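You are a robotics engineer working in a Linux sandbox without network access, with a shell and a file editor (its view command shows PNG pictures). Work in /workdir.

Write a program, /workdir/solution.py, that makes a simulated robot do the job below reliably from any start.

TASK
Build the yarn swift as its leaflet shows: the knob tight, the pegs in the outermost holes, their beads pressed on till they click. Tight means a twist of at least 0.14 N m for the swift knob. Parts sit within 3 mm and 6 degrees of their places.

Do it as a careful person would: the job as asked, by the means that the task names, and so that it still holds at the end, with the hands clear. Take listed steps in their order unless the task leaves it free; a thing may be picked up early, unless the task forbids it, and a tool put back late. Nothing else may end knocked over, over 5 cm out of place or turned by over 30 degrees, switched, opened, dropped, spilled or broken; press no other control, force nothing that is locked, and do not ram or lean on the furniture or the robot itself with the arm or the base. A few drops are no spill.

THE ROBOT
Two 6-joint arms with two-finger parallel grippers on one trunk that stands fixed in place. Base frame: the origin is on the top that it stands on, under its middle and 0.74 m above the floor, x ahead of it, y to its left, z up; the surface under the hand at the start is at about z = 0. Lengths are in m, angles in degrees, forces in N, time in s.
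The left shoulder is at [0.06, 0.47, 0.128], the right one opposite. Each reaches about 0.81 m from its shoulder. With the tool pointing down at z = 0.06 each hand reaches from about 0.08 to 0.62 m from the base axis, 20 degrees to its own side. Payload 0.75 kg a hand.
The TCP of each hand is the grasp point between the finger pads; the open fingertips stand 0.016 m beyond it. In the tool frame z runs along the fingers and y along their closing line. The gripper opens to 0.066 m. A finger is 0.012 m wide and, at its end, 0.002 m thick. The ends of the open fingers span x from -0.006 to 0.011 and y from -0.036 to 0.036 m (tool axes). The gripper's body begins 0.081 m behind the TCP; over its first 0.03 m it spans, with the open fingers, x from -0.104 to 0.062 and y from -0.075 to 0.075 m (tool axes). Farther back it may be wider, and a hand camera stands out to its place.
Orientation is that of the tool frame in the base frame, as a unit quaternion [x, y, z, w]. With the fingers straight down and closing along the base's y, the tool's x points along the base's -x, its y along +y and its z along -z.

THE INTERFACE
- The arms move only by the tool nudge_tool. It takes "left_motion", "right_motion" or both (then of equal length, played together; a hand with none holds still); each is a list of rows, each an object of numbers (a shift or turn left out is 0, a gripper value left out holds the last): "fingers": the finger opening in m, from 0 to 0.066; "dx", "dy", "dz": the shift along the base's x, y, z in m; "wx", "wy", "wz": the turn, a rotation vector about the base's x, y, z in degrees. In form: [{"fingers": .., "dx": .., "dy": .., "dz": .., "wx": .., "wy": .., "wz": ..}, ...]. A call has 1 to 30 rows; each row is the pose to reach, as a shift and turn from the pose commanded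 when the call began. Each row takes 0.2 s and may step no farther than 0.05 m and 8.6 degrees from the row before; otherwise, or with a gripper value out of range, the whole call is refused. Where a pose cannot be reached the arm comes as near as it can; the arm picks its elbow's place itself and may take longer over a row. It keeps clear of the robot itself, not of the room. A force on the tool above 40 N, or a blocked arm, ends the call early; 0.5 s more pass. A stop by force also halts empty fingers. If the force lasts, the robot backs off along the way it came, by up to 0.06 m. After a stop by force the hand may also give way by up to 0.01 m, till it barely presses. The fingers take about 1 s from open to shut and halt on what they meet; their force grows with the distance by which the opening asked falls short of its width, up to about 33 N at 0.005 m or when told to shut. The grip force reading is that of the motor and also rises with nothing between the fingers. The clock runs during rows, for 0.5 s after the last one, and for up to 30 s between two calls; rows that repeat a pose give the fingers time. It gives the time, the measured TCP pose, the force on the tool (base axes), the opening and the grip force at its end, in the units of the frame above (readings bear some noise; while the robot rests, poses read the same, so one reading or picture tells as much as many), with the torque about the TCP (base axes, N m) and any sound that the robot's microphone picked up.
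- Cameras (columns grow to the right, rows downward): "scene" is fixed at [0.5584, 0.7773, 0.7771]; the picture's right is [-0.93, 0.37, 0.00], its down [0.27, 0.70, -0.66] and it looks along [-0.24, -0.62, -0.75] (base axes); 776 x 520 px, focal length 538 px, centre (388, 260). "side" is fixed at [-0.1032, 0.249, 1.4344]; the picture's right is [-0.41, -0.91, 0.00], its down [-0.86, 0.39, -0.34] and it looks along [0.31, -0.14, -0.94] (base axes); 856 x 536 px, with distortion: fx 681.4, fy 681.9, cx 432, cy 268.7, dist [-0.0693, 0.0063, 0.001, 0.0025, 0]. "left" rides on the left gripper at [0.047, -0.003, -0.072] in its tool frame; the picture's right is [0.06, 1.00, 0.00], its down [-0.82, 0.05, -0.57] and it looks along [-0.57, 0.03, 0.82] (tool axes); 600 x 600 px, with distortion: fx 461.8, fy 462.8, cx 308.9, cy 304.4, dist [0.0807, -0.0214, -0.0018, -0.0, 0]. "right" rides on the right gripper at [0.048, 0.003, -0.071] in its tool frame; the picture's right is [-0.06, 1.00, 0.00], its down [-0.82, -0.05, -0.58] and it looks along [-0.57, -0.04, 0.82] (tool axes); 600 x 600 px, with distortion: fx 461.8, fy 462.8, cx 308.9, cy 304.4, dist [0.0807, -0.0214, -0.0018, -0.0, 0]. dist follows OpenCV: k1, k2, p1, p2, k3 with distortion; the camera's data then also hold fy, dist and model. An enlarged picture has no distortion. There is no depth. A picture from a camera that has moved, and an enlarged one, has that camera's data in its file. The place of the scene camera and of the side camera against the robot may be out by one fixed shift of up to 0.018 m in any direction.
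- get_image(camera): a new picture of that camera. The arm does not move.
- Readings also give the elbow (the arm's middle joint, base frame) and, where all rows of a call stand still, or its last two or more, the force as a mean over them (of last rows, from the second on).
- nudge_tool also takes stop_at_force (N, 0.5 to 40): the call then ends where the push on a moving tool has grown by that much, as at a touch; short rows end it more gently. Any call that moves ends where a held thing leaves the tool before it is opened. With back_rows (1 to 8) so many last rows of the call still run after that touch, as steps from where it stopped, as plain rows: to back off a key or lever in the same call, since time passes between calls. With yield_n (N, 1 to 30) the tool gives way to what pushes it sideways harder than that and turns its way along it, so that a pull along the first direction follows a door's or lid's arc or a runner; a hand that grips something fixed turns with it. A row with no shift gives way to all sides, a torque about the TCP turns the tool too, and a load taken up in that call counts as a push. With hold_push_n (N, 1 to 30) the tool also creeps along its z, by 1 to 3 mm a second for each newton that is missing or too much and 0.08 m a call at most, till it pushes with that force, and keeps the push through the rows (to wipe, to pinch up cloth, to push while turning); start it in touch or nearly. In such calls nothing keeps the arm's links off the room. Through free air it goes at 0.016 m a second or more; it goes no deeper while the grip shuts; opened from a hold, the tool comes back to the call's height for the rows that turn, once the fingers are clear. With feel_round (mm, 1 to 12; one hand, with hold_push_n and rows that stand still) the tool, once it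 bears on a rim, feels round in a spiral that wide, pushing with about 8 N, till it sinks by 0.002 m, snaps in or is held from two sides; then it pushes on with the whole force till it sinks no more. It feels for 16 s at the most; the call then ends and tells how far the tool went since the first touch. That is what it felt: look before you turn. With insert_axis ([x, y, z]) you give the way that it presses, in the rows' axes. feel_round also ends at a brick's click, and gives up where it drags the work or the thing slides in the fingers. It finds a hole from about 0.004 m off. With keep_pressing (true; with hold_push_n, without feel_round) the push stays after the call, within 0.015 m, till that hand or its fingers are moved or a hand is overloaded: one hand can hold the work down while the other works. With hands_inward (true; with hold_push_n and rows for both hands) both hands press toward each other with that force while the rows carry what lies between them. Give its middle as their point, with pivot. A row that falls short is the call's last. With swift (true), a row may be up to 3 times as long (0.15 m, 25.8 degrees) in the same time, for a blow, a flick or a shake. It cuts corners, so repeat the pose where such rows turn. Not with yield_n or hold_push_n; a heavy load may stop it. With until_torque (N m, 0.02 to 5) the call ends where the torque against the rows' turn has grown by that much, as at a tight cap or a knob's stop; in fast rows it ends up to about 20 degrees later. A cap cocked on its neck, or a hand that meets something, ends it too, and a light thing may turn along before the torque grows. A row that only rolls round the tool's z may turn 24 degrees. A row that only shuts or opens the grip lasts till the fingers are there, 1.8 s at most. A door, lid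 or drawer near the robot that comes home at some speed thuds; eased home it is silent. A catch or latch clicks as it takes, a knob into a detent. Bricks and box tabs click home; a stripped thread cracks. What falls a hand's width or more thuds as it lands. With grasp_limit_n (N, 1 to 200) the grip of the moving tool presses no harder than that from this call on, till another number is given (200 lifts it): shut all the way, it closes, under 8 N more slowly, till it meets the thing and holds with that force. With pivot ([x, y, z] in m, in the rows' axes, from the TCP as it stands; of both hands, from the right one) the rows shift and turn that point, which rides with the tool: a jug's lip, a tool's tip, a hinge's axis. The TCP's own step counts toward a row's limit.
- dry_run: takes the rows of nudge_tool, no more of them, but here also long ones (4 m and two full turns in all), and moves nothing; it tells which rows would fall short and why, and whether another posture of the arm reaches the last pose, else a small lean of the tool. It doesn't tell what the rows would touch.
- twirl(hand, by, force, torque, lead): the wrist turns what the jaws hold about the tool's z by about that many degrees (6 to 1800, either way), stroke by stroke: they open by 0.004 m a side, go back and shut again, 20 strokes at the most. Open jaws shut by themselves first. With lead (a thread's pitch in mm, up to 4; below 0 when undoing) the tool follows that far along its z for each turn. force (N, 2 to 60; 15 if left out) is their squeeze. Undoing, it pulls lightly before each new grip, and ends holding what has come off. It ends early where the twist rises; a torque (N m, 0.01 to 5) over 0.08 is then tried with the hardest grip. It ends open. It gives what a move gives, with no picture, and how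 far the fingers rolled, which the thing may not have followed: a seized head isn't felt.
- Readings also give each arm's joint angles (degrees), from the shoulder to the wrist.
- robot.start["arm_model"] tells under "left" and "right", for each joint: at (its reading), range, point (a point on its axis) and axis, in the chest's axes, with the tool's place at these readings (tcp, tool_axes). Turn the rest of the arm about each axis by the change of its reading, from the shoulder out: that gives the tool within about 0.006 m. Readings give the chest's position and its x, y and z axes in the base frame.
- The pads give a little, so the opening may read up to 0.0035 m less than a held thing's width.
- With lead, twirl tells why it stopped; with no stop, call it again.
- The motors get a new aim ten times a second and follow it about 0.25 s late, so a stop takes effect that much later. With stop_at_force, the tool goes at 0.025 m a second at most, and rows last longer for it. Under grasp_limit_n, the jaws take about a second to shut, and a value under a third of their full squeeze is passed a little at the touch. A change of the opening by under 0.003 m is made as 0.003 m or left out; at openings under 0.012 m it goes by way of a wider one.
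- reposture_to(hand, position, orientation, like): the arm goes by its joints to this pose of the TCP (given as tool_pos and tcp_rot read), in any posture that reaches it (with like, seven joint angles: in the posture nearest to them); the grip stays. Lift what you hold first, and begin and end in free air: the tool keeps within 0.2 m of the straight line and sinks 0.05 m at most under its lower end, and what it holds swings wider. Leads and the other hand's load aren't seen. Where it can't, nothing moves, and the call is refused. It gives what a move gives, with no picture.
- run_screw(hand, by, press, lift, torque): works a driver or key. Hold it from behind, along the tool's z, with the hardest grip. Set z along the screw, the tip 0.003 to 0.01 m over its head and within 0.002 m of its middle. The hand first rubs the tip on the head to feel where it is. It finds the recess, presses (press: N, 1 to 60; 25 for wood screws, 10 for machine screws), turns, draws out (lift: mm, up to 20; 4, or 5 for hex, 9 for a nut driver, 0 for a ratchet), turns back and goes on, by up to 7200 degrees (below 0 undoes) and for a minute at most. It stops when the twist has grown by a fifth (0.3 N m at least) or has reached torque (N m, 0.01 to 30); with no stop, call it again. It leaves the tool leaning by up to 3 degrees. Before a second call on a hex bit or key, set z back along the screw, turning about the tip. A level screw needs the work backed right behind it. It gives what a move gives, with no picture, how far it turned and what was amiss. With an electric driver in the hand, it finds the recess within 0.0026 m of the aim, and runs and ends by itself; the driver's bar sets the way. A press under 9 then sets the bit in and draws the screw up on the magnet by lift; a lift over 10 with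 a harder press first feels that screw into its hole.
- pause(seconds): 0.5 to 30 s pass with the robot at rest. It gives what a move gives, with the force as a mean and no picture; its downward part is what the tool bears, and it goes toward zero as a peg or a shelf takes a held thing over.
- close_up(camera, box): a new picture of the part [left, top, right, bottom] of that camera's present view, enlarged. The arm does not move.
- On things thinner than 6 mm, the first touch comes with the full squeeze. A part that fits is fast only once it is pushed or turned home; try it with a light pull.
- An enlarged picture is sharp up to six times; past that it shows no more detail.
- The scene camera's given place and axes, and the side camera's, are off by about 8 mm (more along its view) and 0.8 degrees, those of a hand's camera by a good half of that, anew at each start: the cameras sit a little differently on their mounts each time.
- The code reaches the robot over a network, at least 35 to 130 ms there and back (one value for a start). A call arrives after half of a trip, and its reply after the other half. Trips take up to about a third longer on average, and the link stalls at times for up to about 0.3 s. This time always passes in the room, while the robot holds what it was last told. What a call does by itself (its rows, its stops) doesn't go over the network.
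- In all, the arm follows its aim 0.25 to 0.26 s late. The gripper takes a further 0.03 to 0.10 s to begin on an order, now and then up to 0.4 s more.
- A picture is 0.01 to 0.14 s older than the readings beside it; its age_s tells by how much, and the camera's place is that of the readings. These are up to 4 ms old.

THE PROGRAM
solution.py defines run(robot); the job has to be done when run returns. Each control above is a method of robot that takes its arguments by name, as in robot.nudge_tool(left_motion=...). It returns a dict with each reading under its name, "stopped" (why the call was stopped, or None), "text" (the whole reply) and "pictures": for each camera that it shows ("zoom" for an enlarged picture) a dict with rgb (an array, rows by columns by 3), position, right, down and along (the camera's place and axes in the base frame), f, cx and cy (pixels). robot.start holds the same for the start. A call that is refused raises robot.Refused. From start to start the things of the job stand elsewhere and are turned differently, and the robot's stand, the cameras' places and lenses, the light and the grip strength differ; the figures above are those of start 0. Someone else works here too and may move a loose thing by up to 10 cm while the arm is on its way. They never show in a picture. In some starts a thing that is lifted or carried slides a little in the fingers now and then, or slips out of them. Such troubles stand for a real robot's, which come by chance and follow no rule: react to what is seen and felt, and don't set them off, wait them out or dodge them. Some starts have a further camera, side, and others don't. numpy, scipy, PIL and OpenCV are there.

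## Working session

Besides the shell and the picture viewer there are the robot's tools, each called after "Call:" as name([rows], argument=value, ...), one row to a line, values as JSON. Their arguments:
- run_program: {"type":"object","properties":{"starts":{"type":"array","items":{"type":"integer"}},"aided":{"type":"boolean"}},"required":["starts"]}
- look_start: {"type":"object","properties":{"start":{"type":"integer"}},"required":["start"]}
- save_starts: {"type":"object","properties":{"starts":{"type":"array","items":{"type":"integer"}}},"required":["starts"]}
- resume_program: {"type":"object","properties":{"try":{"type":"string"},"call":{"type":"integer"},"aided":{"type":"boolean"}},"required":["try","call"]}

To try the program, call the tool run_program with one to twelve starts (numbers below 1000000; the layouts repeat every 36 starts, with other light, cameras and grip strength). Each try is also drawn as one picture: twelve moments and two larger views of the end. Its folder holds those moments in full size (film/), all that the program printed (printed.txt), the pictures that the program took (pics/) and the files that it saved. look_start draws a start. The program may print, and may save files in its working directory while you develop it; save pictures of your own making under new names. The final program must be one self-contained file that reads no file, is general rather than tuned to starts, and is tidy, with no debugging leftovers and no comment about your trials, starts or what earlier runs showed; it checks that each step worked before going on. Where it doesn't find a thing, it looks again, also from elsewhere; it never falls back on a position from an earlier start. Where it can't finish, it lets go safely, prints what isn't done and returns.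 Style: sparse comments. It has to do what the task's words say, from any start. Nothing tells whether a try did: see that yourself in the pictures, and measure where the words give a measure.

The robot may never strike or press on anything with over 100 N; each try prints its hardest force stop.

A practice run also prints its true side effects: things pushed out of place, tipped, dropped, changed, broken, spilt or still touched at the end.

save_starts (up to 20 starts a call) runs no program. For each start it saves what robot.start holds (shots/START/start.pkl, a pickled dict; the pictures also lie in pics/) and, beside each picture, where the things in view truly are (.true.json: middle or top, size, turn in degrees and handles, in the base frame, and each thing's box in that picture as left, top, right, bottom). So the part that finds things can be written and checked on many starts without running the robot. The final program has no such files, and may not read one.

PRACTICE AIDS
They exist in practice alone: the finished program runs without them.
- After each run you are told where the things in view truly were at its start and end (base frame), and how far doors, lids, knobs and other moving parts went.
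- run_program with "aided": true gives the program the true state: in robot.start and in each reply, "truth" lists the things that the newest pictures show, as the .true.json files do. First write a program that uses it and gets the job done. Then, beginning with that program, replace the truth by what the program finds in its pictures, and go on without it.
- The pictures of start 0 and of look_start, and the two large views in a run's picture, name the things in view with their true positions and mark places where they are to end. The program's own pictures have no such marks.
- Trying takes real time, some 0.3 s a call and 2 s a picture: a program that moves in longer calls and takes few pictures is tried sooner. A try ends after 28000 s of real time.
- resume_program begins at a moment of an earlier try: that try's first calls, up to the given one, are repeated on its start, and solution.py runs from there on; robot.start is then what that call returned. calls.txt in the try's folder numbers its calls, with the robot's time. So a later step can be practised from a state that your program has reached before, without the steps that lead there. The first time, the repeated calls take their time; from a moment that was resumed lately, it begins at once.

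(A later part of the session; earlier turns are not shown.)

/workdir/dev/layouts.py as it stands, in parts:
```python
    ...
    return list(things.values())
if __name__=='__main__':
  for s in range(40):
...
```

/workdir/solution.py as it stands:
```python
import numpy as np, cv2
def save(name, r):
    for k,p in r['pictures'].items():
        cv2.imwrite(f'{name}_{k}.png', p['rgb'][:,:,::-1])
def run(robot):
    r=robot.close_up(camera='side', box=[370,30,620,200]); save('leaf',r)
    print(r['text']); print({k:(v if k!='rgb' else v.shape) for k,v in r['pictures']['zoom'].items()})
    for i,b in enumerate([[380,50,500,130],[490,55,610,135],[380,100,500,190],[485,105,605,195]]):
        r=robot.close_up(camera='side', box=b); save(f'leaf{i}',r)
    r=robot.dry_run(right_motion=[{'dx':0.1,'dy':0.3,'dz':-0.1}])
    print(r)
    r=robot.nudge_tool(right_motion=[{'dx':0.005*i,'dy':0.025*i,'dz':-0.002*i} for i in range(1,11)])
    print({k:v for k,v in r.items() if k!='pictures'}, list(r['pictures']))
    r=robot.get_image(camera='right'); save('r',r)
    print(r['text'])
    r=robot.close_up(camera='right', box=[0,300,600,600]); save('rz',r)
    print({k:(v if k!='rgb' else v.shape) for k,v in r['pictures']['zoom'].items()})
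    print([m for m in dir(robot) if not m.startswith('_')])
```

```bash
cd /workdir
cat > dev/kin.py <<'E'
import numpy as np
from scipy.spatial.transform import Rotation as Rot
DOWN=np.diag([-1.,1.,-1.])
def rz(a): return Rot.from_euler('z',a,degrees=True).as_matrix()
def ry(a): return Rot.from_euler('y',a,degrees=True).as_matrix()
def rx(a): return Rot.from_euler('x',a,degrees=True).as_matrix()
def orient(az,pitch=0.): return rz(az)@ry(pitch)@DOWN
class Chain:
    def __init__(s,m,chest=(0,0,0.128)):
        i=[0,1,3,4,5,6]
        s.q0=np.array(m['at'])[i]; s.P=np.array(m['point'])[i]+chest; A=np.array(m['axis'])[i]; s.A=A/np.linalg.norm(A,axis=1)[:,None]
        s.lim=np.array(m['range'])[i]; s.p0=np.array(m['tcp'])+chest
        u,_,v=np.linalg.svd(np.array(m['tool_axes']).T); s.R0=u@v
    def fk(s,q,full=False):
        R=np.eye(3);t=np.zeros(3);P=[];A=[]
        for k in range(6):
            P.append(R@s.P[k]+t);A.append(R@s.A[k])
            r=Rot.from_rotvec(s.A[k]*np.radians(q[k]-s.q0[k])).as_matrix()
            t=t+R@(s.P[k]-r@s.P[k]);R=R@r
        if full: return R@s.p0+t,R@s.R0,np.array(P),np.array(A)
        return R@s.p0+t,R@s.R0
E
python3 - <<'E'
import sys;sys.path.insert(0,'/workdir/dev')
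from kin import *
import pickle
np.set_printoptions(precision=4,suppress=True)
for s in (0,1,2):
  d=pickle.load(open(f'/workdir/shots/{s}/start.pkl','rb'))
  for h in('left','right'):
    c=Chain(d['arm_model'][h])
    p,R,P,A=c.fk(np.zeros(6),True)
    if s==0: print(h,p,'\n',R,'\n',P,'\n',A)
    pic=d['pictures'][h]
    Rt=Rot.from_quat(d[h+'_tcp_rot']).as_matrix()
    Rt=c.R0
    print(s,h,Rt.T@(pic['position']-d[h+'_tool_pos']),Rt.T@pic['right'],Rt.T@pic['along'])
d=pickle.load(open(f'/workdir/shots/1/start.pkl','rb'))
print(Chain(d['arm_model']['right']).fk([54.2, 32.2, 23.3, -0.1, 125.7, 54.0]))
E
python3 - <<'E'
import cv2,numpy as np
ims=[cv2.resize(cv2.imread(f'/workdir/shots/{s}/pics/000_{cam}.png'),(300,300),interpolation=cv2.INTER_AREA) for cam in('left','right') for s in range(12)]
cv2.imwrite(f'/workdir/view/hands.png',np.vstack([np.hstack(ims[i:i+6]) for i in (0,6,12,18)]))
E
```

```text
left [0.1195 0.4701 0.9278] 
 [[ 1.      0.0007 -0.0007]
 [-0.0007  1.      0.0001]
 [ 0.0007 -0.0001  1.    ]] 
 [[0.06   0.47   0.08  ]
 [0.06   0.47   0.128 ]
 [0.1196 0.47   0.428 ]
 [0.1196 0.47   0.628 ]
 [0.1195 0.47   0.7281]
 [0.1195 0.47   0.8329]] 
 [[ 0.      0.     -1.    ]
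 [-0.      1.      0.    ]
 [-0.      1.     -0.    ]
 [ 0.0001  0.     -1.    ]
 [-0.0001  1.     -0.0001]
 [-0.0001 -0.0001 -1.    ]]
0 left [ 0.0478 -0.0029 -0.0723] [0.06   0.9982 0.001 ] [-0.5733  0.0336  0.8187]
right [ 0.1195 -0.47    0.9277] 
 [[ 1.     -0.0006 -0.0007]
 [ 0.0006  1.      0.0001]
 [ 0.0007 -0.0001  1.    ]] 
 [[ 0.06   -0.47    0.08  ]
 [ 0.06   -0.47    0.128 ]
 [ 0.1196 -0.47    0.428 ]
 [ 0.1195 -0.47    0.6279]
 [ 0.1196 -0.47    0.7279]
 [ 0.1195 -0.47    0.8327]] 
 [[ 0.      0.      1.    ]
 [ 0.0001  1.      0.    ]
 [ 0.0001  1.     -0.    ]
 [ 0.0001  0.0001  1.    ]
 [ 0.0002  1.     -0.0001]
 [ 0.0001  0.0001  1.    ]]
0 right [ 0.0471  0.0036 -0.0714] [-0.0592  0.9983  0.0012] [-0.5731 -0.0349  0.8188]
1 left [ 0.0475 -0.0036 -0.0722] [0.0588 0.9983 0.0004] [-0.5738  0.0334  0.8183]
1 right [ 0.0481  0.0035 -0.0714] [-0.0606  0.9981  0.0008] [-0.5739 -0.0355  0.8182]
2 left [ 0.048  -0.0033 -0.0721] [0.0593 0.9983 0.001 ] [-0.5738  0.0333  0.8183]
2 right [ 0.0467  0.0035 -0.0719] [-0.0598  0.9982  0.0014] [-0.5737 -0.0355  0.8183]
(array([ 0.3255, -0.1025,  0.3205]), array([[-0.9999, -0.0017, -0.0103],
       [-0.0016,  0.9998, -0.0178],
       [ 0.0103, -0.0178, -0.9998]]))
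```

View /workdir/view/hands.png

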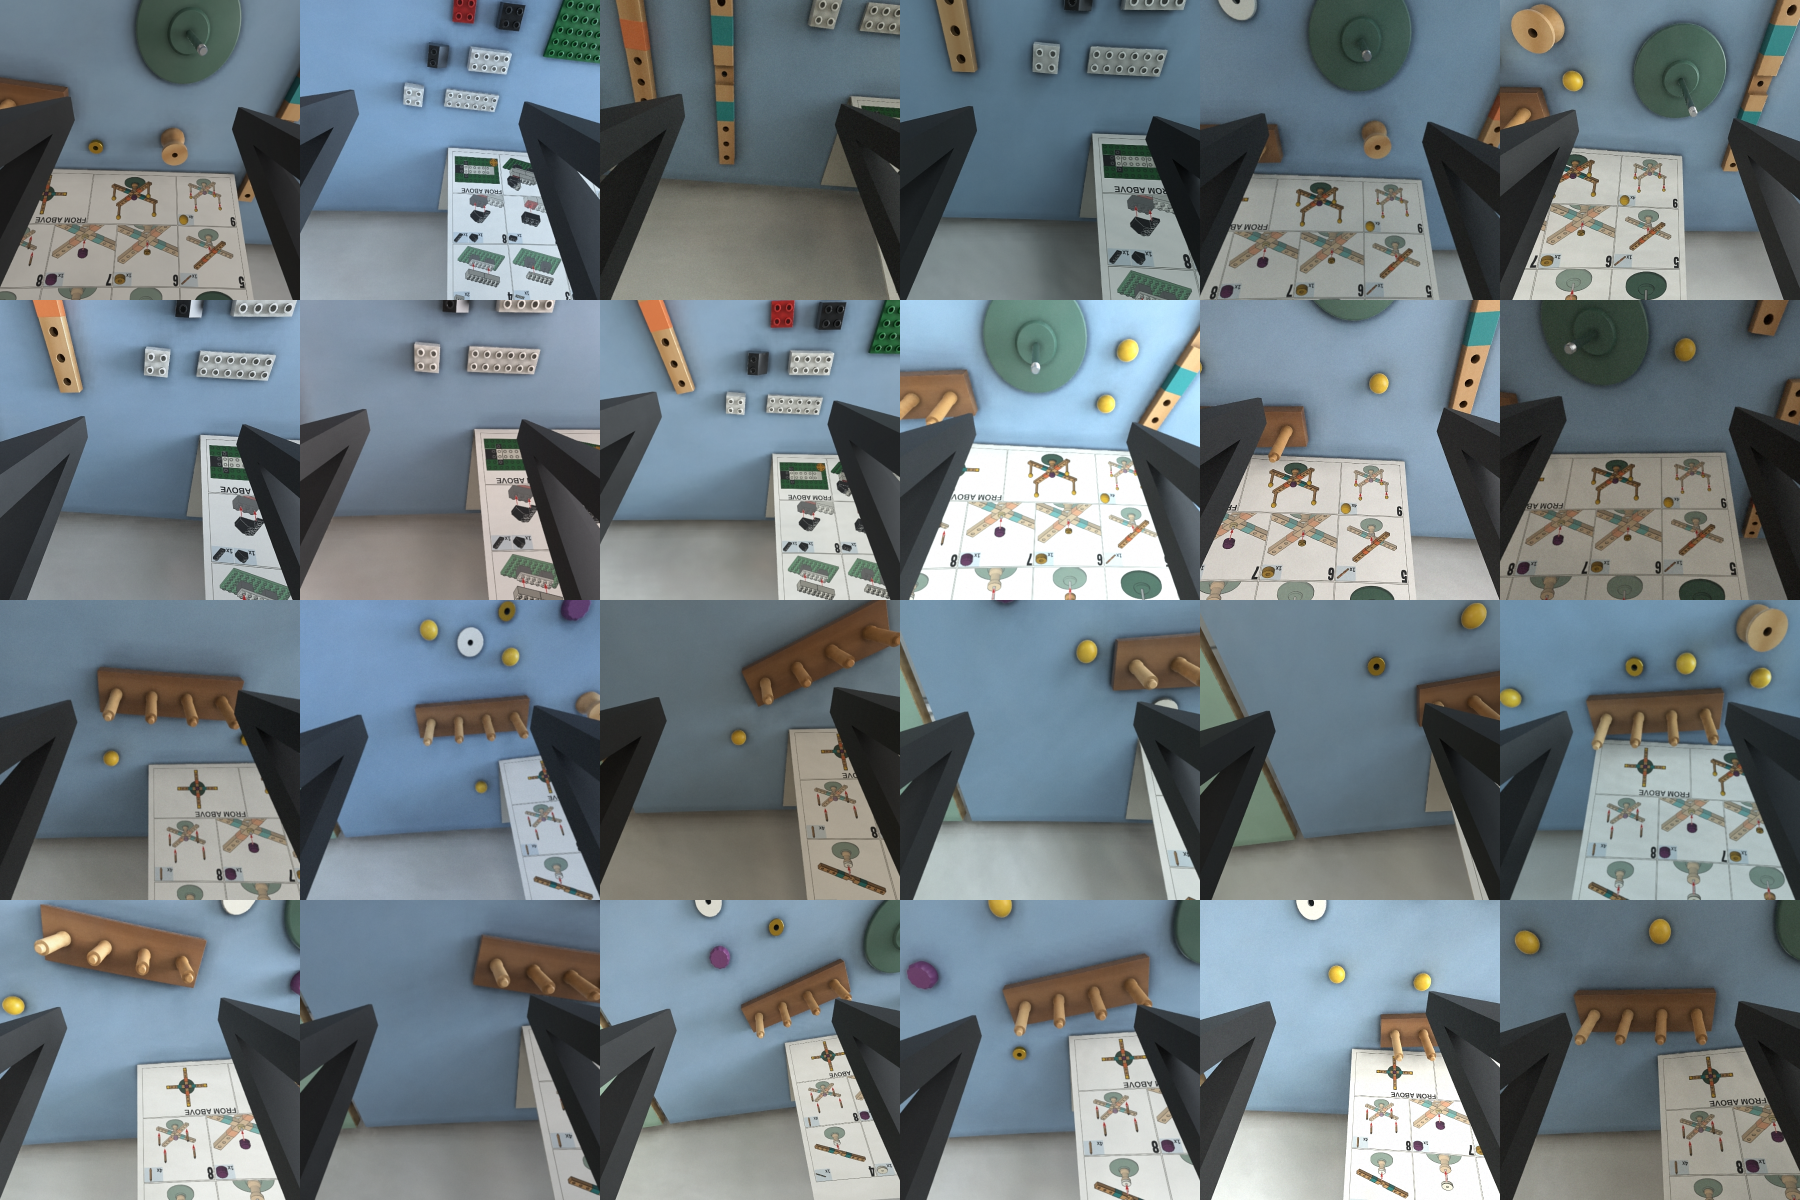

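```bash
cd /workdir; cat > dev/base0.py <<'E'
import numpy as np, cv2, pickle, time
from scipy.spatial.transform import Rotation as Rot
np.set_printoptions(precision=4,suppress=True,linewidth=200)
DOWN=np.diag([-1.,1.,-1.])
def rz(a): return Rot.from_euler('z',a,degrees=True).as_matrix()
def ry(a): return Rot.from_euler('y',a,degrees=True).as_matrix()
def orient(az,pitch=0.): return rz(az)@ry(pitch)@DOWN
SH={'left':np.array([.06,.47,.128]),'right':np.array([.06,-.47,.128])}
LOG=[]
class Bot:
    def __init__(s,robot):
        s.r=robot; s.last=robot.start; s.n=0
        s.truth=robot.start.get('truth')
        LOG.append(('start',{}, s.strip(robot.start),''))
    def strip(s,r):
        d={k:v for k,v in r.items() if k!='pictures'}
        d['pictures']={c:{k:v for k,v in p.items() if k!='rgb'} for c,p in r.get('pictures',{}).items()}
        return d
    def call(s,name,tag='',**kw):
        r=getattr(s.r,name)(**kw); s.n+=1
        if 'left_tool_pos' in r: s.last=r
        if 'truth' in r: s.truth=r['truth']
        d=s.strip(r); d['n']=s.n; d['last']=s.strip(s.last); d['last'].pop('truth',None)
        LOG.append((name,kw,d,tag)); return r
    def pose(s,h): return np.array(s.last[h+'_tool_pos']),Rot.from_quat(s.last[h+'_tcp_rot']).as_matrix()
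    def shift(s,h,d,w=(0,0,0),step=0.03,turn=8.,fingers=None,hold=0,**kw):
        d=np.array(d,float);w=np.array(w,float)
        n=int(max(1,np.ceil(np.linalg.norm(d)/step),np.ceil(np.linalg.norm(w)/turn)))
        while n>0:
            m=min(n,30-hold)
            rows=[dict(zip(('dx','dy','dz','wx','wy','wz'),map(float,np.r_[d,w]*min(i,m)/n))) for i in range(1,m+1+hold)]
            if fingers is not None:
                for r in rows:r['fingers']=fingers
            r=s.call('nudge_tool',**{h+'_motion':rows},**kw)
            d=d*(1-m/n);w=w*(1-m/n);n-=m
            if r['stopped']:break
        return r
    def go(s,h,p,R=None,**kw):
        p0,R0=s.pose(h)
        w=np.zeros(3) if R is None else Rot.from_matrix(R@R0.T).as_rotvec(degrees=True)
        return s.shift(h,np.array(p)-p0,w,**kw)
    def pic(s,c,tag=''): return s.call('get_image',tag,camera=c)['pictures'][c]
    def zoom(s,c,box,tag=''): return s.call('close_up',tag,camera=c,box=[int(b) for b in box])['pictures']['zoom']
    def thing(s,name,k=0): return [t for t in s.truth if t['name']==name][k]
    def dump(s): pickle.dump(LOG,open('log.pkl','wb'))
    def say(s,h,msg=''):
        r=s.last
        print(s.n,msg,r[h+'_tool_pos'],'F',r[h+'_wrist_force'],'T',r[h+'_wrist_torque'],'gap',r[h+'_finger_gap'],r[h+'_gripper_force'],r['stopped'],[ (k,v) for k,v in r.items() if 'reach' in k or 'sound' in k or 'hear' in k])
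def project(p,X):
    X=np.asarray(X,float)-p['position']; z=X@p['along']; x=X@p['right']/z; y=X@p['down']/z
    if 'dist' in p:
        k1,k2,p1,p2,k3=p['dist'];r=x*x+y*y;g=1+k1*r+k2*r*r+k3*r**3
        x,y=x*g+2*p1*x*y+p2*(r+2*x*x),y*g+p1*(r+2*y*y)+2*p2*x*y
    return np.stack([p['f']*x+p['cx'],p.get('fy',p['f'])*y+p['cy']],-1)
CAM=np.array([.0475,0,-.072]);ALONG=np.array([-.574,0,.819])
def view_pose(X,dist,az,pitch,off=0.):
    R=orient(az,pitch); a=ry(off)@ALONG
    return np.array(X)-R@(CAM+a*dist),R
def azi(h,X): return np.degrees(np.arctan2(X[1]-SH[h][1],X[0]-SH[h][0]))
E
cat > dev/e1.py <<'E'
def run(robot):
    b=Bot(robot)
    T=list(b.truth)
    try:
        def look(h,name,k,dist,pitch,daz=0,dz=0,half=110,off=12):
            t=[t for t in T if t['name']==name][k]; X=np.array(t['centre'])+[0,0,dz]
            p,R=view_pose(X,dist,azi(h,X)+daz,pitch,off)
            p0,R0=b.pose(h)
            b.go(h,[p0[0],p0[1],max(p0[2],0.16)])
            b.go(h,[p[0],p[1],max(p[2],0.16)],R); b.go(h,p,R,hold=2); b.say(h,name)
            pic=b.pic(h,name); u=project(pic,X); u=np.clip(u,half,600-half)
            b.zoom(h,[u[0]-half,u[1]-half,u[0]+half,u[1]+half],name)
        look('right','bearing ring',0,0.2,0)
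        look('right','brass collar',0,0.2,0,half=80)
        look('right','swift knob',0,0.2,0,half=80)
        look('right','swift knob',0,0.2,-30,half=80)
        look('right','turned column',0,0.22,-40,daz=15)
        look('right','swift foot',0,0.25,-45,half=200)
        look('right','swift foot',0,0.16,-45,dz=0.05,half=80)
        look('right','swift peg',3,0.2,-45,daz=-10,half=160)
        look('right','swift peg',3,0.16,-45,daz=-10,dz=0.04,half=80)
        b.go('right',[0.3,-0.4,0.25],orient(0))
        look('left','teal swift arm',0,0.25,0,half=130)
        look('left','teal swift arm',0,0.2,-40,daz=-30,half=130)
        look('left','orange swift arm',0,0.2,-30,daz=-30,half=130)
        look('left','swift foot',0,0.16,0,dz=0.05,half=80)
    finally: b.dump()
E
cat dev/base0.py dev/e1.py > solution.py
```

```text
(no output)
```

Call:
run_program(starts=[1], aided=true)

```text
start 1: the program ran to its end; ended at 58 s after 66 calls; force stops 0; side effects: none; picture: runs/004_start1/film.png
truly, at the start (base frame, m): swift foot middle [0.252, 0.006, 0.059], turned 89.0 degrees; turned column middle [0.406, -0.078, 0.025], turned -20.0 degrees; bearing ring middle [0.288, -0.284, 0.005], turned 8.0 degrees; brass collar middle [0.253, -0.229, 0.005], turned 179.0 degrees; teal swift arm middle [0.296, 0.134, 0.008], turned 180.0 degrees; orange swift arm middle [0.153, 0.296, 0.008], turned -20.0 degrees; swift peg middle [0.412, -0.211, 0.054], turned -90.0 degrees; swift peg middle [0.412, -0.261, 0.054], turned -90.0 degrees; swift peg middle [0.412, -0.311, 0.054], turned -90.0 degrees; swift peg middle [0.412, -0.361, 0.054], turned -90.0 degrees; swift knob middle [0.257, -0.133, 0.01], turned -53.0 degrees; peg bead middle [0.267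, -0.345, 0.012], turned -6.0 degrees; peg bead middle [0.58, -0.272, 0.012], turned -42.0 degrees; peg bead middle [0.148, -0.345, 0.012], turned 131.0 degrees; peg bead middle [0.314, -0.221, 0.012], turned -97.0 degrees; black two-by-two sloped brick middle [0.348, 0.491, 0.012], turned 89.0 degrees
truly, at the end (base frame, m): swift foot middle [0.252, 0.006, 0.059], turned 89.0 degrees; turned column middle [0.406, -0.078, 0.025], turned -20.0 degrees; bearing ring middle [0.288, -0.284, 0.005], turned 8.0 degrees; brass collar middle [0.253, -0.229, 0.005], turned 179.0 degrees; teal swift arm middle [0.296, 0.134, 0.008], turned 180.0 degrees; orange swift arm middle [0.153, 0.296, 0.008], turned -20.0 degrees; swift peg middle [0.412, -0.211, 0.054], turned -90.0 degrees; swift peg middle [0.412, -0.261, 0.054], turned -90.0 degrees; swift peg middle [0.412, -0.311, 0.054], turned -90.0 degrees; swift peg middle [0.412, -0.361, 0.054], turned -90.0 degrees; swift knob middle [0.257, -0.133, 0.01], turned -53.0 degrees; peg bead middle [0.267, -0.345, 0.012], turned -6.0 degrees; peg bead middle [0.58, -0.272, 0.012], turned -42.0 degrees; peg bead middle [0.148, -0.345, 0.012], turned 131.0 degrees; peg bead middle [0.314, -0.221, 0.012], turned -97.0 degrees; peg holder middle [0.412, -0.286, 0.01], turned -90.0 degrees
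3 bearing ring [0.2619, -0.3025, 0.1169] F [1.3, -1.1, 3.3] T [-0.03, 0.14, 0.07] gap 0.066 0.1 None []
8 brass collar [0.237, -0.249, 0.123] F [1.9, 0.0, 3.9] T [-0.07, 0.16, -0.02] gap 0.066 0.0 None []
13 swift knob [0.2422, -0.1555, 0.1282] F [1.2, 0.3, 4.0] T [-0.11, 0.13, -0.04] gap 0.066 0.0 None []
18 swift knob [0.2161, -0.2045, 0.0959] F [1.3, 0.2, 3.8] T [-0.1, 0.14, 0.03] gap 0.066 0.1 None []
23 turned column [0.3589, -0.1793, 0.1042] F [1.2, 0.4, 4.9] T [-0.01, 0.14, 0.07] gap 0.066 0.0 None []
28 swift foot [0.1965, -0.1313, 0.1406] F [2.7, -1.1, 4.1] T [-0.21, 0.04, 0.09] gap 0.066 0.1 None []
33 swift foot [0.2281, -0.0492, 0.1563] F [-1.4, 0.3, 2.9] T [-0.11, 0.04, -0.07] gap 0.066 0.1 None []
38 swift peg [0.3089, -0.3761, 0.1121] F [-1.5, 1.7, 5.1] T [-0.09, 0.08, -0.1] gap 0.066 0.0 None []
43 swift peg [0.3531, -0.3677, 0.1443] F [0.4, -2.1, 5.0] T [-0.05, 0.05, 0.0] gap 0.066 0.0 None []
49 teal swift arm [0.2667, 0.1747, 0.1654] F [-5.6, 5.7, -2.4] T [0.12, 0.03, 0.07] gap 0.066 0.0 None []
54 teal swift arm [0.2855, 0.231, 0.0773] F [2.6, -1.5, 3.6] T [0.02, 0.13, -0.07] gap 0.066 0.0 None []
59 orange swift arm [0.1563, 0.3795, 0.1054] F [-1.0, -1.4, 9.2] T [0.1, 0.33, -0.03] gap 0.066 0.0 None [('left hand out of reach, approached as far as the arm can', "row 3 (row 3: the arm would meet the robot's body; short by 0.012 m and 0.0 degrees)")]
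64 swift foot [0.2474, 0.018, 0.1819] F [0.1, 2.1, -1.1] T [0.16, 0.01, -0.11] gap 0.066 0.1 None []
```

```bash
cd /workdir; d=$(ls -d runs/*|tail -1); echo $d; cat $d/printed.txt | cut -c1-250; ls $d/pics | grep png | tr '\n' ' '
cat > dev/mos.py <<'E'
import sys,cv2,numpy as np
def mosaic(ims,out,cols=4,w=450,h=None,labels=None):
    h=h or w;T=[]
    for i,im in enumerate(ims):
        lab=None
        if isinstance(im,str): lab='/'.join(im.split('/')[-1:]); im=cv2.imread(im)
        if labels: lab=labels[i]
        s=min(w/im.shape[1],h/im.shape[0]); im=cv2.resize(im,None,fx=s,fy=s,interpolation=cv2.INTER_AREA if s<1 else cv2.INTER_CUBIC)
        t=np.zeros((h,w,3),np.uint8);t[:im.shape[0],:im.shape[1]]=im[:h,:w]
        if lab: cv2.putText(t,str(lab),(3,14),0,0.5,(0,255,255),1)
        T.append(t)
    while len(T)%cols:T.append(T[0]*0)
    cv2.imwrite(out,np.vstack([np.hstack(T[i:i+cols]) for i in range(0,len(T),cols)]))
if __name__=='__main__':
    mosaic(sys.argv[3:],'/workdir/view/m.png',int(sys.argv[1]),int(sys.argv[2]))
E
python3 dev/mos.py 5 390 $d/pics/*zoom.png
```

```text
runs/004_start1
3 bearing ring [0.2619, -0.3025, 0.1169] F [1.3, -1.1, 3.3] T [-0.03, 0.14, 0.07] gap 0.066 0.1 None []
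8 brass collar [0.237, -0.249, 0.123] F [1.9, 0.0, 3.9] T [-0.07, 0.16, -0.02] gap 0.066 0.0 None []
13 swift knob [0.2422, -0.1555, 0.1282] F [1.2, 0.3, 4.0] T [-0.11, 0.13, -0.04] gap 0.066 0.0 None []
18 swift knob [0.2161, -0.2045, 0.0959] F [1.3, 0.2, 3.8] T [-0.1, 0.14, 0.03] gap 0.066 0.1 None []
23 turned column [0.3589, -0.1793, 0.1042] F [1.2, 0.4, 4.9] T [-0.01, 0.14, 0.07] gap 0.066 0.0 None []
28 swift foot [0.1965, -0.1313, 0.1406] F [2.7, -1.1, 4.1] T [-0.21, 0.04, 0.09] gap 0.066 0.1 None []
33 swift foot [0.2281, -0.0492, 0.1563] F [-1.4, 0.3, 2.9] T [-0.11, 0.04, -0.07] gap 0.066 0.1 None []
38 swift peg [0.3089, -0.3761, 0.1121] F [-1.5, 1.7, 5.1] T [-0.09, 0.08, -0.1] gap 0.066 0.0 None []
43 swift peg [0.3531, -0.3677, 0.1443] F [0.4, -2.1, 5.0] T [-0.05, 0.05, 0.0] gap 0.066 0.0 None []
49 teal swift arm [0.2667, 0.1747, 0.1654] F [-5.6, 5.7, -2.4] T [0.12, 0.03, 0.07] gap 0.066 0.0 None []
54 teal swift arm [0.2855, 0.231, 0.0773] F [2.6, -1.5, 3.6] T [0.02, 0.13, -0.07] gap 0.066 0.0 None []
59 orange swift arm [0.1563, 0.3795, 0.1054] F [-1.0, -1.4, 9.2] T [0.1, 0.33, -0.03] gap 0.066 0.0 None [('left hand out of reach, approached as far as the arm can', "row 3 (row 3: the arm would meet the robot's body; short by 0.012 m and 0.0 degree
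64 swift foot [0.2474, 0.018, 0.1819] F [0.1, 2.1, -1.1] T [0.16, 0.01, -0.11] gap 0.066 0.1 None []
000_left.png 000_right.png 000_scene.png 000_side.png 004_right.png 005_zoom.png 010_right.png 011_zoom.png 016_right.png 017_zoom.png 021_right.png 022_zoom.png 027_right.png 028_zoom.png 033_right.png 034_zoom.png 038_right.png 039_zoom.png 044_right.png 045_zoom.png 050_right.png 051_zoom.png 057_left.png 058_zoom.png 063_left.png 064_zoom.png 068_left.png 069_zoom.png 074_left.png 075_zoom.png 
```

View /workdir/view/m.png

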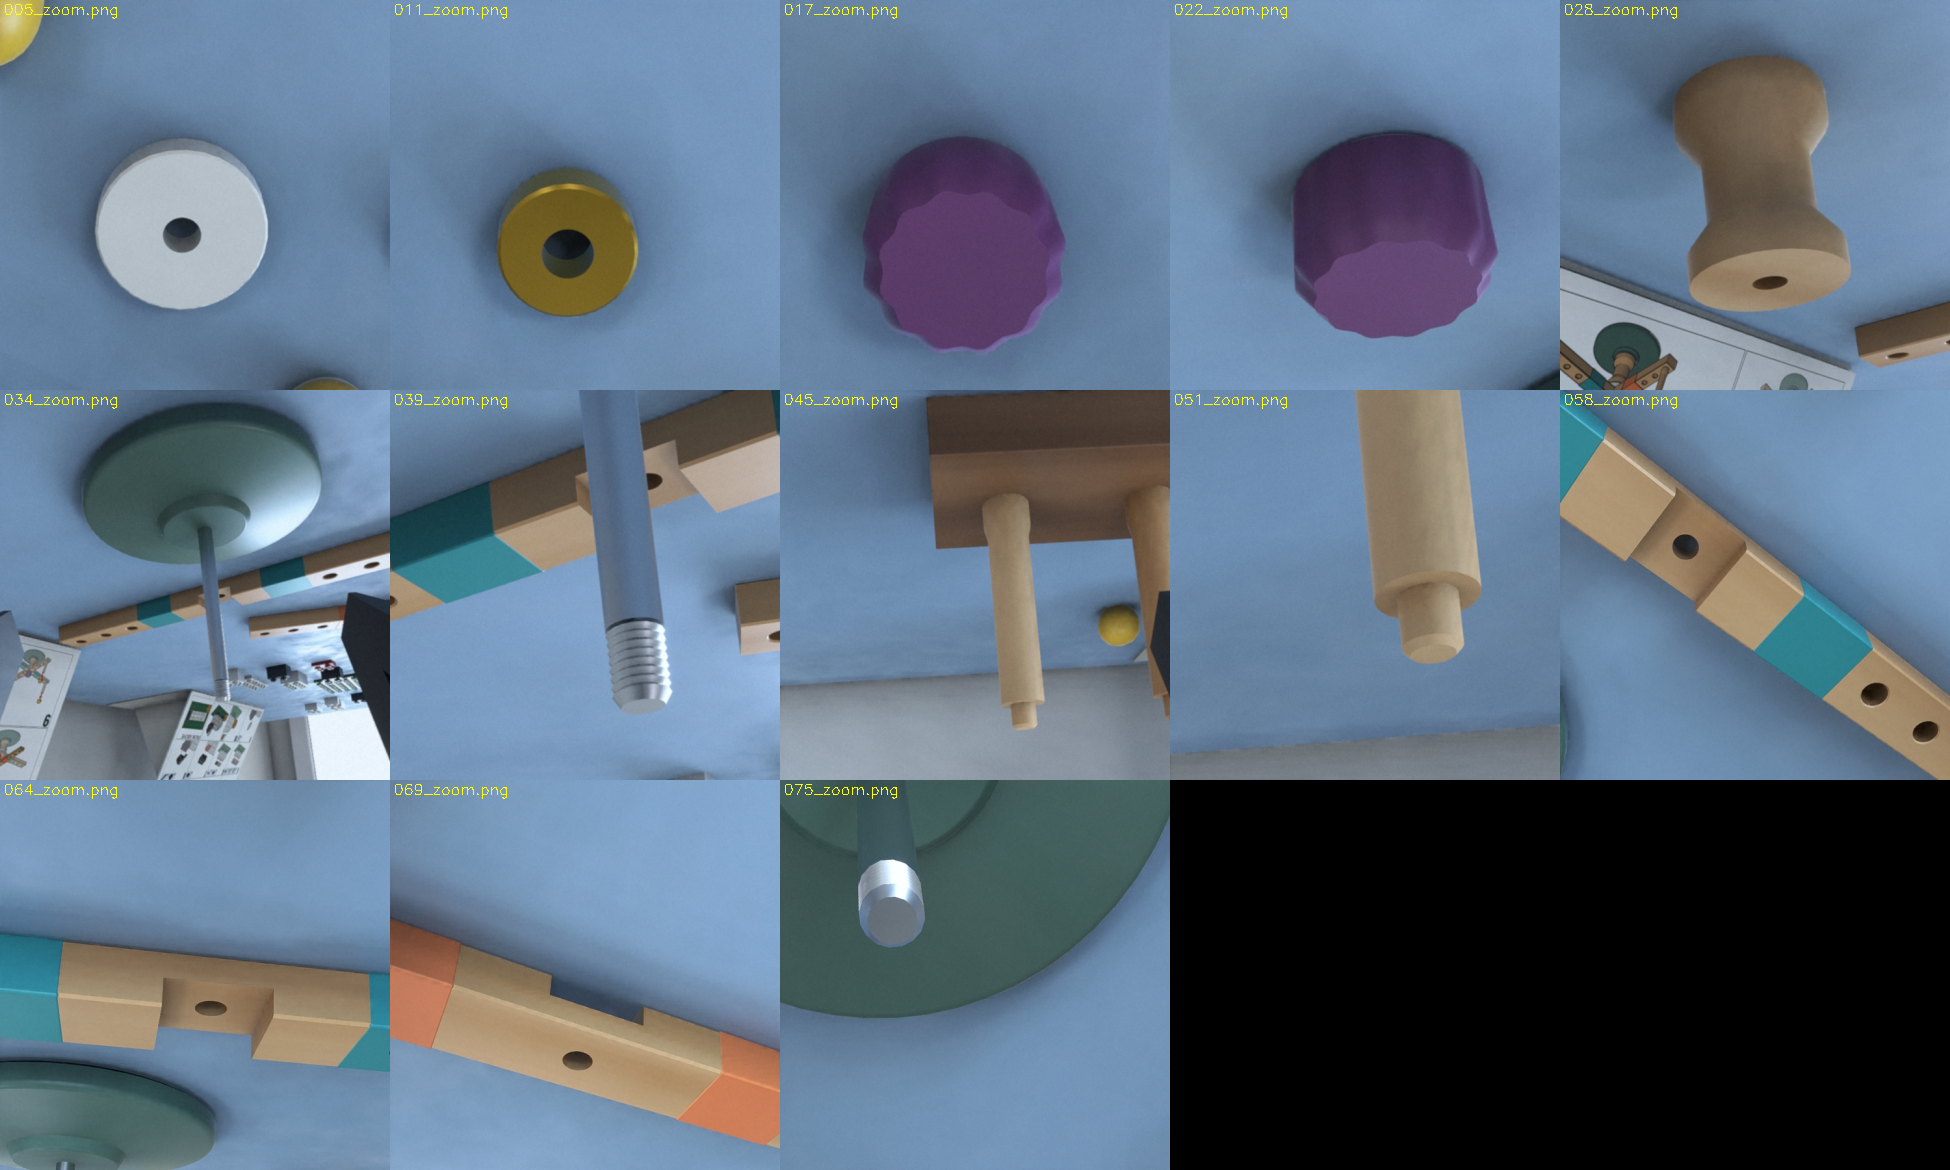

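```bash
cd /workdir; cat > dev/e2.py <<'E'
def run(robot):
    b=Bot(robot)
    T=list(b.truth)
    rng=np.random.default_rng(0)
    F=np.array([t for t in T if t['name']=='swift foot'][0]['centre'])
    try:
        for h in ('left','right'):
            if h=='right': b.go('left',[0.3,0.47,0.25],orient(0))
            else: b.go('right',[0.3,-0.47,0.25],orient(0))
            n=0
            while n<26:
                X=np.r_[F[:2]+rng.uniform(-0.05,0.05,2)+[0,0.04 if h=='left' else -0.1],0.02]
                az=azi(h,X)+rng.uniform(-130,130); pitch=rng.uniform(-25,35)
                p,R=view_pose(X,rng.uniform(0.25,0.36),az,pitch,15)
                if p[2]<0.16 or p[0]>0.45 or p[0]<0.15: continue
                p0,R0=b.pose(h); w=Rot.from_matrix(R@R0.T).as_rotvec(degrees=True)
                if np.linalg.norm(w)>150: continue
                r=b.call('dry_run',**{h+'_motion':[dict(zip(('dx','dy','dz','wx','wy','wz'),map(float,np.r_[p-p0,w]*k/4))) for k in range(1,5)]})
                if 'short' in r['text'] and 'would fall short' in r['text']: continue
                b.go(h,p,R,hold=2); b.say(h); b.pic(h,'cal'); n+=1
            if h=='left':
                X=F+[0,0,0.059]
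                b.go(h,X+[0,0,0.1],orient(azi(h,X)));b.go(h,X+[0,0,0.045],orient(azi(h,X)),hold=2);b.say(h,'steps');b.pic(h,'step')
                for ax in range(3):
                    for sg in (1,1,1,1,1,-1,-1,-1,-1,-1,-1,-1,-1,1,1,1):
                        d=np.zeros(3);d[ax]=0.001*sg
                        b.shift(h,d);b.say(h,str(d))
                        b.pic(h,'step')
                b.shift(h,[0,0,0.05])
    finally: b.dump()
E
cat dev/base0.py dev/e2.py > solution.py
```

```text
(no output)
```

Call:
run_program(starts=[1], aided=true)

```text
start 1: the program ran to its end; ended at 195 s after 281 calls; force stops 0; side effects: none; picture: runs/005_start1/film.png
truly, at the start (base frame, m): swift foot middle [0.252, 0.006, 0.059], turned 89.0 degrees; turned column middle [0.406, -0.078, 0.025], turned -20.0 degrees; bearing ring middle [0.288, -0.284, 0.005], turned 8.0 degrees; brass collar middle [0.253, -0.229, 0.005], turned 179.0 degrees; teal swift arm middle [0.296, 0.134, 0.008], turned 180.0 degrees; orange swift arm middle [0.153, 0.296, 0.008], turned -20.0 degrees; swift peg middle [0.412, -0.211, 0.054], turned -90.0 degrees; swift peg middle [0.412, -0.261, 0.054], turned -90.0 degrees; swift peg middle [0.412, -0.311, 0.054], turned -90.0 degrees; swift peg middle [0.412, -0.361, 0.054], turned -90.0 degrees; swift knob middle [0.257, -0.133, 0.01], turned -53.0 degrees; peg bead middle [0.267, -0.345, 0.012], turned -6.0 degrees; peg bead middle [0.58, -0.272, 0.012], turned -42.0 degrees; peg bead middle [0.148, -0.345, 0.012], turned 131.0 degrees; peg bead middle [0.314, -0.221, 0.012], turned -97.0 degrees; black two-by-two sloped brick middle [0.348, 0.491, 0.012], turned 89.0 degrees
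truly, at the end (base frame, m): swift foot middle [0.252, 0.006, 0.059], turned 89.0 degrees; turned column middle [0.406, -0.078, 0.025], turned -20.0 degrees; bearing ring middle [0.288, -0.284, 0.005], turned 8.0 degrees; brass collar middle [0.253, -0.229, 0.005], turned 179.0 degrees; teal swift arm middle [0.296, 0.134, 0.008], turned 180.0 degrees; orange swift arm middle [0.153, 0.296, 0.008], turned -20.0 degrees; swift peg middle [0.412, -0.211, 0.054], turned -90.0 degrees; swift peg middle [0.412, -0.261, 0.054], turned -90.0 degrees; swift peg middle [0.412, -0.311, 0.054], turned -90.0 degrees; swift peg middle [0.412, -0.361, 0.054], turned -90.0 degrees; swift knob middle [0.257, -0.133, 0.01], turned -53.0 degrees; peg bead middle [0.267, -0.345, 0.012], turned -6.0 degrees; peg bead middle [0.58, -0.272, 0.012], turned -42.0 degrees; peg bead middle [0.148, -0.345, 0.012], turned 131.0 degrees; peg bead middle [0.314, -0.221, 0.012], turned -97.0 degrees; black two-by-two sloped brick middle [0.348, 0.491, 0.012], turned 89.0 degrees
.03, 0.04] gap 0.066 0.1 None []
201  [0.2414, -0.2223, 0.1684] F [1.0, -0.6, 3.9] T [-0.09, 0.19, -0.08] gap 0.066 0.1 None []
204  [0.2622, -0.1672, 0.2181] F [-4.5, -6.3, -3.2] T [0.07, -0.09, -0.14] gap 0.066 0.0 None []
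207  [0.207, -0.0724, 0.2552] F [-3.6, -12.1, -6.0] T [0.16, 0.05, -0.08] gap 0.066 0.1 None []
210  [0.2024, -0.1979, 0.2829] F [3.0, 6.6, 5.4] T [-0.16, -0.05, 0.11] gap 0.066 0.1 None []
213  [0.2915, -0.1199, 0.2025] F [-7.6, -10.5, -4.7] T [0.17, 0.02, 0.12] gap 0.066 0.1 None []
216  [0.2977, -0.0852, 0.2007] F [-5.9, -8.2, -4.2] T [0.01, -0.12, -0.14] gap 0.066 0.0 None []
219  [0.2468, -0.1404, 0.1829] F [5.6, 6.8, 0.7] T [0.03, 0.06, 0.08] gap 0.066 0.2 None []
222  [0.2589, -0.0985, 0.1889] F [-8.2, -9.1, -3.1] T [0.08, -0.23, 0.03] gap 0.066 0.1 None []
225  [0.2713, -0.1065, 0.2481] F [-0.6, -1.4, -5.1] T [0.15, -0.02, 0.05] gap 0.066 0.1 None []
228  [0.2443, -0.1447, 0.2381] F [5.4, 8.6, 4.7] T [-0.06, 0.09, -0.11] gap 0.066 0.0 None []
233  [0.1795, -0.0392, 0.2267] F [-3.0, -11.2, -5.5] T [0.17, 0.05, 0.12] gap 0.066 0.1 None []
238  [0.2408, -0.1484, 0.1885] F [3.6, 8.0, 2.6] T [-0.15, 0.02, -0.09] gap 0.066 0.1 None []
241  [0.2929, -0.1298, 0.2408] F [-6.4, -6.7, -4.3] T [0.08, -0.03, -0.09] gap 0.066 0.0 None []
244  [0.2853, -0.1324, 0.2673] F [-0.7, -1.8, -4.1] T [0.02, -0.08, 0.08] gap 0.066 0.0 None []
247  [0.2323, -0.0951, 0.275] F [6.2, 10.0, 5.1] T [-0.06, 0.1, 0.13] gap 0.066 0.0 None []
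250  [0.2011, -0.215, 0.1811] F [1.2, 5.7, 2.4] T [-0.07, -0.02, -0.11] gap 0.066 0.1 None []
253  [0.2228, -0.1087, 0.2027] F [-2.5, -8.5, -4.8] T [0.09, -0.01, 0.09] gap 0.066 0.1 None []
256  [0.2111, -0.1558, 0.2403] F [0.5, 3.0, -3.3] T [0.08, -0.13, -0.13] gap 0.066 0.0 None []
259  [0.26, -0.0919, 0.2527] F [-7.4, -11.8, -7.3] T [0.08, -0.13, 0.04] gap 0.066 0.1 None []
262  [0.2374, -0.1273, 0.251] F [5.6, 11.0, 4.4] T [-0.07, 0.1, -0.09] gap 0.066 0.0 None []
265  [0.301, -0.0758, 0.2755] F [-8.8, -11.9, -8.5] T [0.09, -0.13, -0.16] gap 0.066 0.1 None []
268  [0.2786, -0.0522, 0.1798] F [1.8, 0.7, 4.4] T [-0.15, -0.04, 0.12] gap 0.066 0.0 None []
271  [0.1884, -0.1294, 0.2815] F [1.6, 9.0, 4.4] T [0.05, 0.1, 0.16] gap 0.066 0.1 None []
274  [0.2583, -0.0952, 0.2154] F [-3.9, -8.2, -3.9] T [0.04, -0.06, 0.12] gap 0.066 0.1 None []
277  [0.3142, -0.12, 0.2038] F [-3.8, -4.4, -1.2] T [-0.17, -0.02, 0.09] gap 0.066 0.0 None []
280  [0.2914, -0.078, 0.24] F [-5.2, -7.8, -2.9] T [-0.14, 0.03, 0.12] gap 0.066 0.1 None []
```

```bash
cd /workdir; d=$(ls -d runs/*|tail -1); echo $d; cat $d/printed.txt | cut -c1-110 | sed -n 27,76p; d=runs/004_start1; python3 dev/mos.py 3 600 $d/pics/{034,039,045,051,028,022}_zoom.png
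```

```text
runs/005_start1
100 steps [0.2527, 0.0057, 0.1559] F [7.1, -16.7, 2.7] T [0.1, 0.13, 0.14] gap 0.066 0.0 None []
102 [0.001 0.    0.   ] [0.2527, 0.0058, 0.156] F [4.4, -11.0, 1.2] T [0.01, 0.1, 0.12] gap 0.066 0.1 None []
104 [0.001 0.    0.   ] [0.2527, 0.0058, 0.1561] F [5.0, -11.8, 0.8] T [0.02, 0.11, 0.13] gap 0.066 0.0 None [
106 [0.001 0.    0.   ] [0.2527, 0.0059, 0.1562] F [1.5, -6.8, -0.7] T [0.04, 0.1, 0.13] gap 0.066 0.0 None []
108 [0.001 0.    0.   ] [0.2539, 0.0063, 0.1563] F [-0.2, 0.5, -1.8] T [-0.1, 0.05, 0.15] gap 0.066 0.1 None [
110 [0.001 0.    0.   ] [0.254, 0.0064, 0.1565] F [-3.1, 2.0, -3.9] T [-0.14, -0.01, 0.09] gap 0.066 0.0 None 
112 [-0.001  0.     0.   ] [0.2541, 0.0064, 0.1567] F [-2.3, 3.2, -3.7] T [-0.16, 0.02, 0.12] gap 0.066 0.1 No
114 [-0.001  0.     0.   ] [0.2542, 0.0063, 0.1569] F [2.8, -7.3, 0.9] T [0.11, 0.1, 0.04] gap 0.066 0.0 None 
116 [-0.001  0.     0.   ] [0.2543, 0.0061, 0.1569] F [4.8, -12.4, 2.2] T [0.07, 0.13, 0.03] gap 0.066 0.0 Non
118 [-0.001  0.     0.   ] [0.2543, 0.0062, 0.1569] F [4.6, -11.7, 1.8] T [0.07, 0.1, 0.0] gap 0.066 0.0 None 
120 [-0.001  0.     0.   ] [0.2543, 0.0063, 0.1564] F [6.0, -14.9, 4.0] T [0.09, 0.07, -0.02] gap 0.066 0.0 No
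122 [-0.001  0.     0.   ] [0.254, 0.0066, 0.1556] F [6.6, -15.2, 3.0] T [0.08, 0.13, -0.08] gap 0.066 0.1 Non
124 [-0.001  0.     0.   ] [0.2539, 0.0067, 0.1557] F [5.5, -10.1, 1.2] T [-0.06, 0.05, -0.11] gap 0.066 0.1 N
126 [-0.001  0.     0.   ] [0.2521, 0.0075, 0.1559] F [8.4, -15.6, 2.7] T [0.06, 0.08, -0.12] gap 0.066 0.0 No
128 [0.001 0.    0.   ] [0.2517, 0.0076, 0.1559] F [1.8, -2.8, -2.4] T [-0.17, 0.02, -0.07] gap 0.066 0.0 None
130 [0.001 0.    0.   ] [0.2517, 0.0079, 0.1562] F [0.0, 1.6, -3.4] T [-0.16, 0.01, 0.03] gap 0.066 0.0 None [
132 [0.001 0.    0.   ] [0.2517, 0.0082, 0.1565] F [-3.0, 4.4, -5.0] T [-0.18, 0.01, 0.04] gap 0.066 0.0 None 
134 [0.    0.001 0.   ] [0.2522, 0.0074, 0.1567] F [5.4, -12.5, 1.8] T [0.11, 0.11, 0.05] gap 0.066 0.1 None [
136 [0.    0.001 0.   ] [0.252, 0.0079, 0.1561] F [5.4, -16.4, 3.4] T [0.07, 0.12, 0.09] gap 0.066 0.1 None []
138 [0.    0.001 0.   ] [0.252, 0.0081, 0.1565] F [6.2, -16.7, 1.9] T [0.08, 0.07, 0.07] gap 0.066 0.1 None []
140 [0.    0.001 0.   ] [0.2517, 0.0081, 0.1566] F [6.0, -15.4, 3.0] T [0.05, 0.09, 0.09] gap 0.066 0.1 None [
142 [0.    0.001 0.   ] [0.2514, 0.0095, 0.1559] F [5.5, -17.3, 2.3] T [0.12, 0.08, 0.15] gap 0.066 0.1 None [
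144 [ 0.    -0.001  0.   ] [0.2514, 0.0098, 0.1559] F [-1.0, -0.8, -1.8] T [-0.13, 0.03, 0.1] gap 0.066 0.1 No
146 [ 0.    -0.001  0.   ] [0.2514, 0.0099, 0.1561] F [0.0, -1.9, -2.5] T [-0.15, -0.01, 0.08] gap 0.066 0.0 N
148 [ 0.    -0.001  0.   ] [0.2514, 0.0099, 0.1564] F [-1.9, 6.5, -3.9] T [-0.12, -0.01, 0.01] gap 0.066 0.0 N
150 [ 0.    -0.001  0.   ] [0.2518, 0.009, 0.1601] F [-3.7, 9.6, -4.3] T [-0.12, 0.02, 0.04] gap 0.066 0.0 Non
152 [ 0.    -0.001  0.   ] [0.252, 0.0083, 0.1617] F [-4.1, 12.8, -4.8] T [-0.15, -0.02, -0.03] gap 0.066 0.2 
154 [ 0.    -0.001  0.   ] [0.252, 0.0083, 0.1619] F [-4.5, 11.8, -4.2] T [-0.13, 0.01, -0.01] gap 0.066 0.0 N
156 [ 0.    -0.001  0.   ] [0.2524, 0.0072, 0.1645] F [-5.9, 14.6, -4.5] T [-0.16, 0.0, -0.05] gap 0.066 0.2 N
158 [ 0.    -0.001  0.   ] [0.2527, 0.0066, 0.1635] F [-6.1, 14.6, -5.3] T [-0.09, 0.0, -0.07] gap 0.066 0.1 N
160 [0.    0.001 0.   ] [0.2528, 0.0064, 0.1636] F [-1.1, 3.6, 0.6] T [0.08, 0.07, -0.04] gap 0.066 0.2 None [
162 [0.    0.001 0.   ] [0.2531, 0.006, 0.1636] F [3.4, -6.2, 2.4] T [0.14, 0.1, -0.02] gap 0.066 0.0 None []
164 [0.    0.001 0.   ] [0.2527, 0.0063, 0.1623] F [4.6, -9.5, 3.0] T [0.13, 0.09, 0.03] gap 0.066 0.0 None []
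166 [0.    0.    0.001] [0.2523, 0.0068, 0.1618] F [-1.3, 2.1, -1.6] T [-0.14, -0.05, -0.01] gap 0.066 0.0 Non
168 [0.    0.    0.001] [0.2521, 0.0077, 0.1621] F [-2.9, 8.1, -4.2] T [-0.16, -0.06, -0.01] gap 0.066 0.1 Non
170 [0.    0.    0.001] [0.2522, 0.0076, 0.1623] F [-0.4, 0.9, -1.4] T [-0.01, 0.01, 0.0] gap 0.066 0.1 None [
172 [0.    0.    0.001] [0.2521, 0.0079, 0.1624] F [-1.9, 3.7, -3.2] T [-0.12, -0.04, 0.04] gap 0.066 0.1 None
174 [0.    0.    0.001] [0.2518, 0.0087, 0.1631] F [-2.8, 7.2, -5.1] T [-0.09, -0.07, 0.03] gap 0.066 0.0 None
176 [ 0.     0.    -0.001] [0.2518, 0.0087, 0.1633] F [-2.0, 5.4, -3.2] T [0.04, 0.09, -0.03] gap 0.066 0.0 No
178 [ 0.     0.    -0.001] [0.2523, 0.0074, 0.1635] F [3.2, -5.8, 2.0] T [0.09, 0.09, -0.04] gap 0.066 0.1 Non
180 [ 0.     0.    -0.001] [0.2527, 0.0067, 0.1632] F [3.9, -10.6, 3.5] T [0.05, 0.09, -0.01] gap 0.066 0.0 No
182 [ 0.     0.    -0.001] [0.2527, 0.0067, 0.1632] F [1.5, -4.2, 2.1] T [0.0, 0.05, -0.01] gap 0.066 0.0 None
184 [ 0.     0.    -0.001] [0.2527, 0.0068, 0.1632] F [2.6, -3.1, 1.1] T [0.0, 0.06, 0.02] gap 0.066 0.0 None 
186 [ 0.     0.    -0.001] [0.2529, 0.0063, 0.1631] F [1.0, -2.2, 1.2] T [0.12, 0.07, 0.02] gap 0.066 0.0 None
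188 [ 0.     0.    -0.001] [0.2532, 0.0057, 0.1624] F [3.0, -6.9, 3.6] T [0.14, 0.06, -0.01] gap 0.066 0.1 Non
190 [ 0.     0.    -0.001] [0.2531, 0.006, 0.1605] F [2.6, -9.1, 3.0] T [0.13, 0.05, -0.03] gap 0.066 0.0 None
192 [0.    0.    0.001] [0.2531, 0.0061, 0.1603] F [3.3, -7.8, 3.6] T [0.11, 0.07, 0.01] gap 0.066 0.1 None []
194 [0.    0.    0.001] [0.2527, 0.0066, 0.1604] F [0.9, -3.3, -0.1] T [-0.09, -0.03, 0.01] gap 0.066 0.0 None
196 [0.    0.    0.001] [0.2527, 0.0066, 0.1604] F [1.3, -3.4, -0.2] T [-0.1, -0.03, 0.04] gap 0.066 0.1 None 
201  [0.2414, -0.2223, 0.1684] F [1.0, -0.6, 3.9] T [-0.09, 0.19, -0.08] gap 0.066 0.1 None []
```

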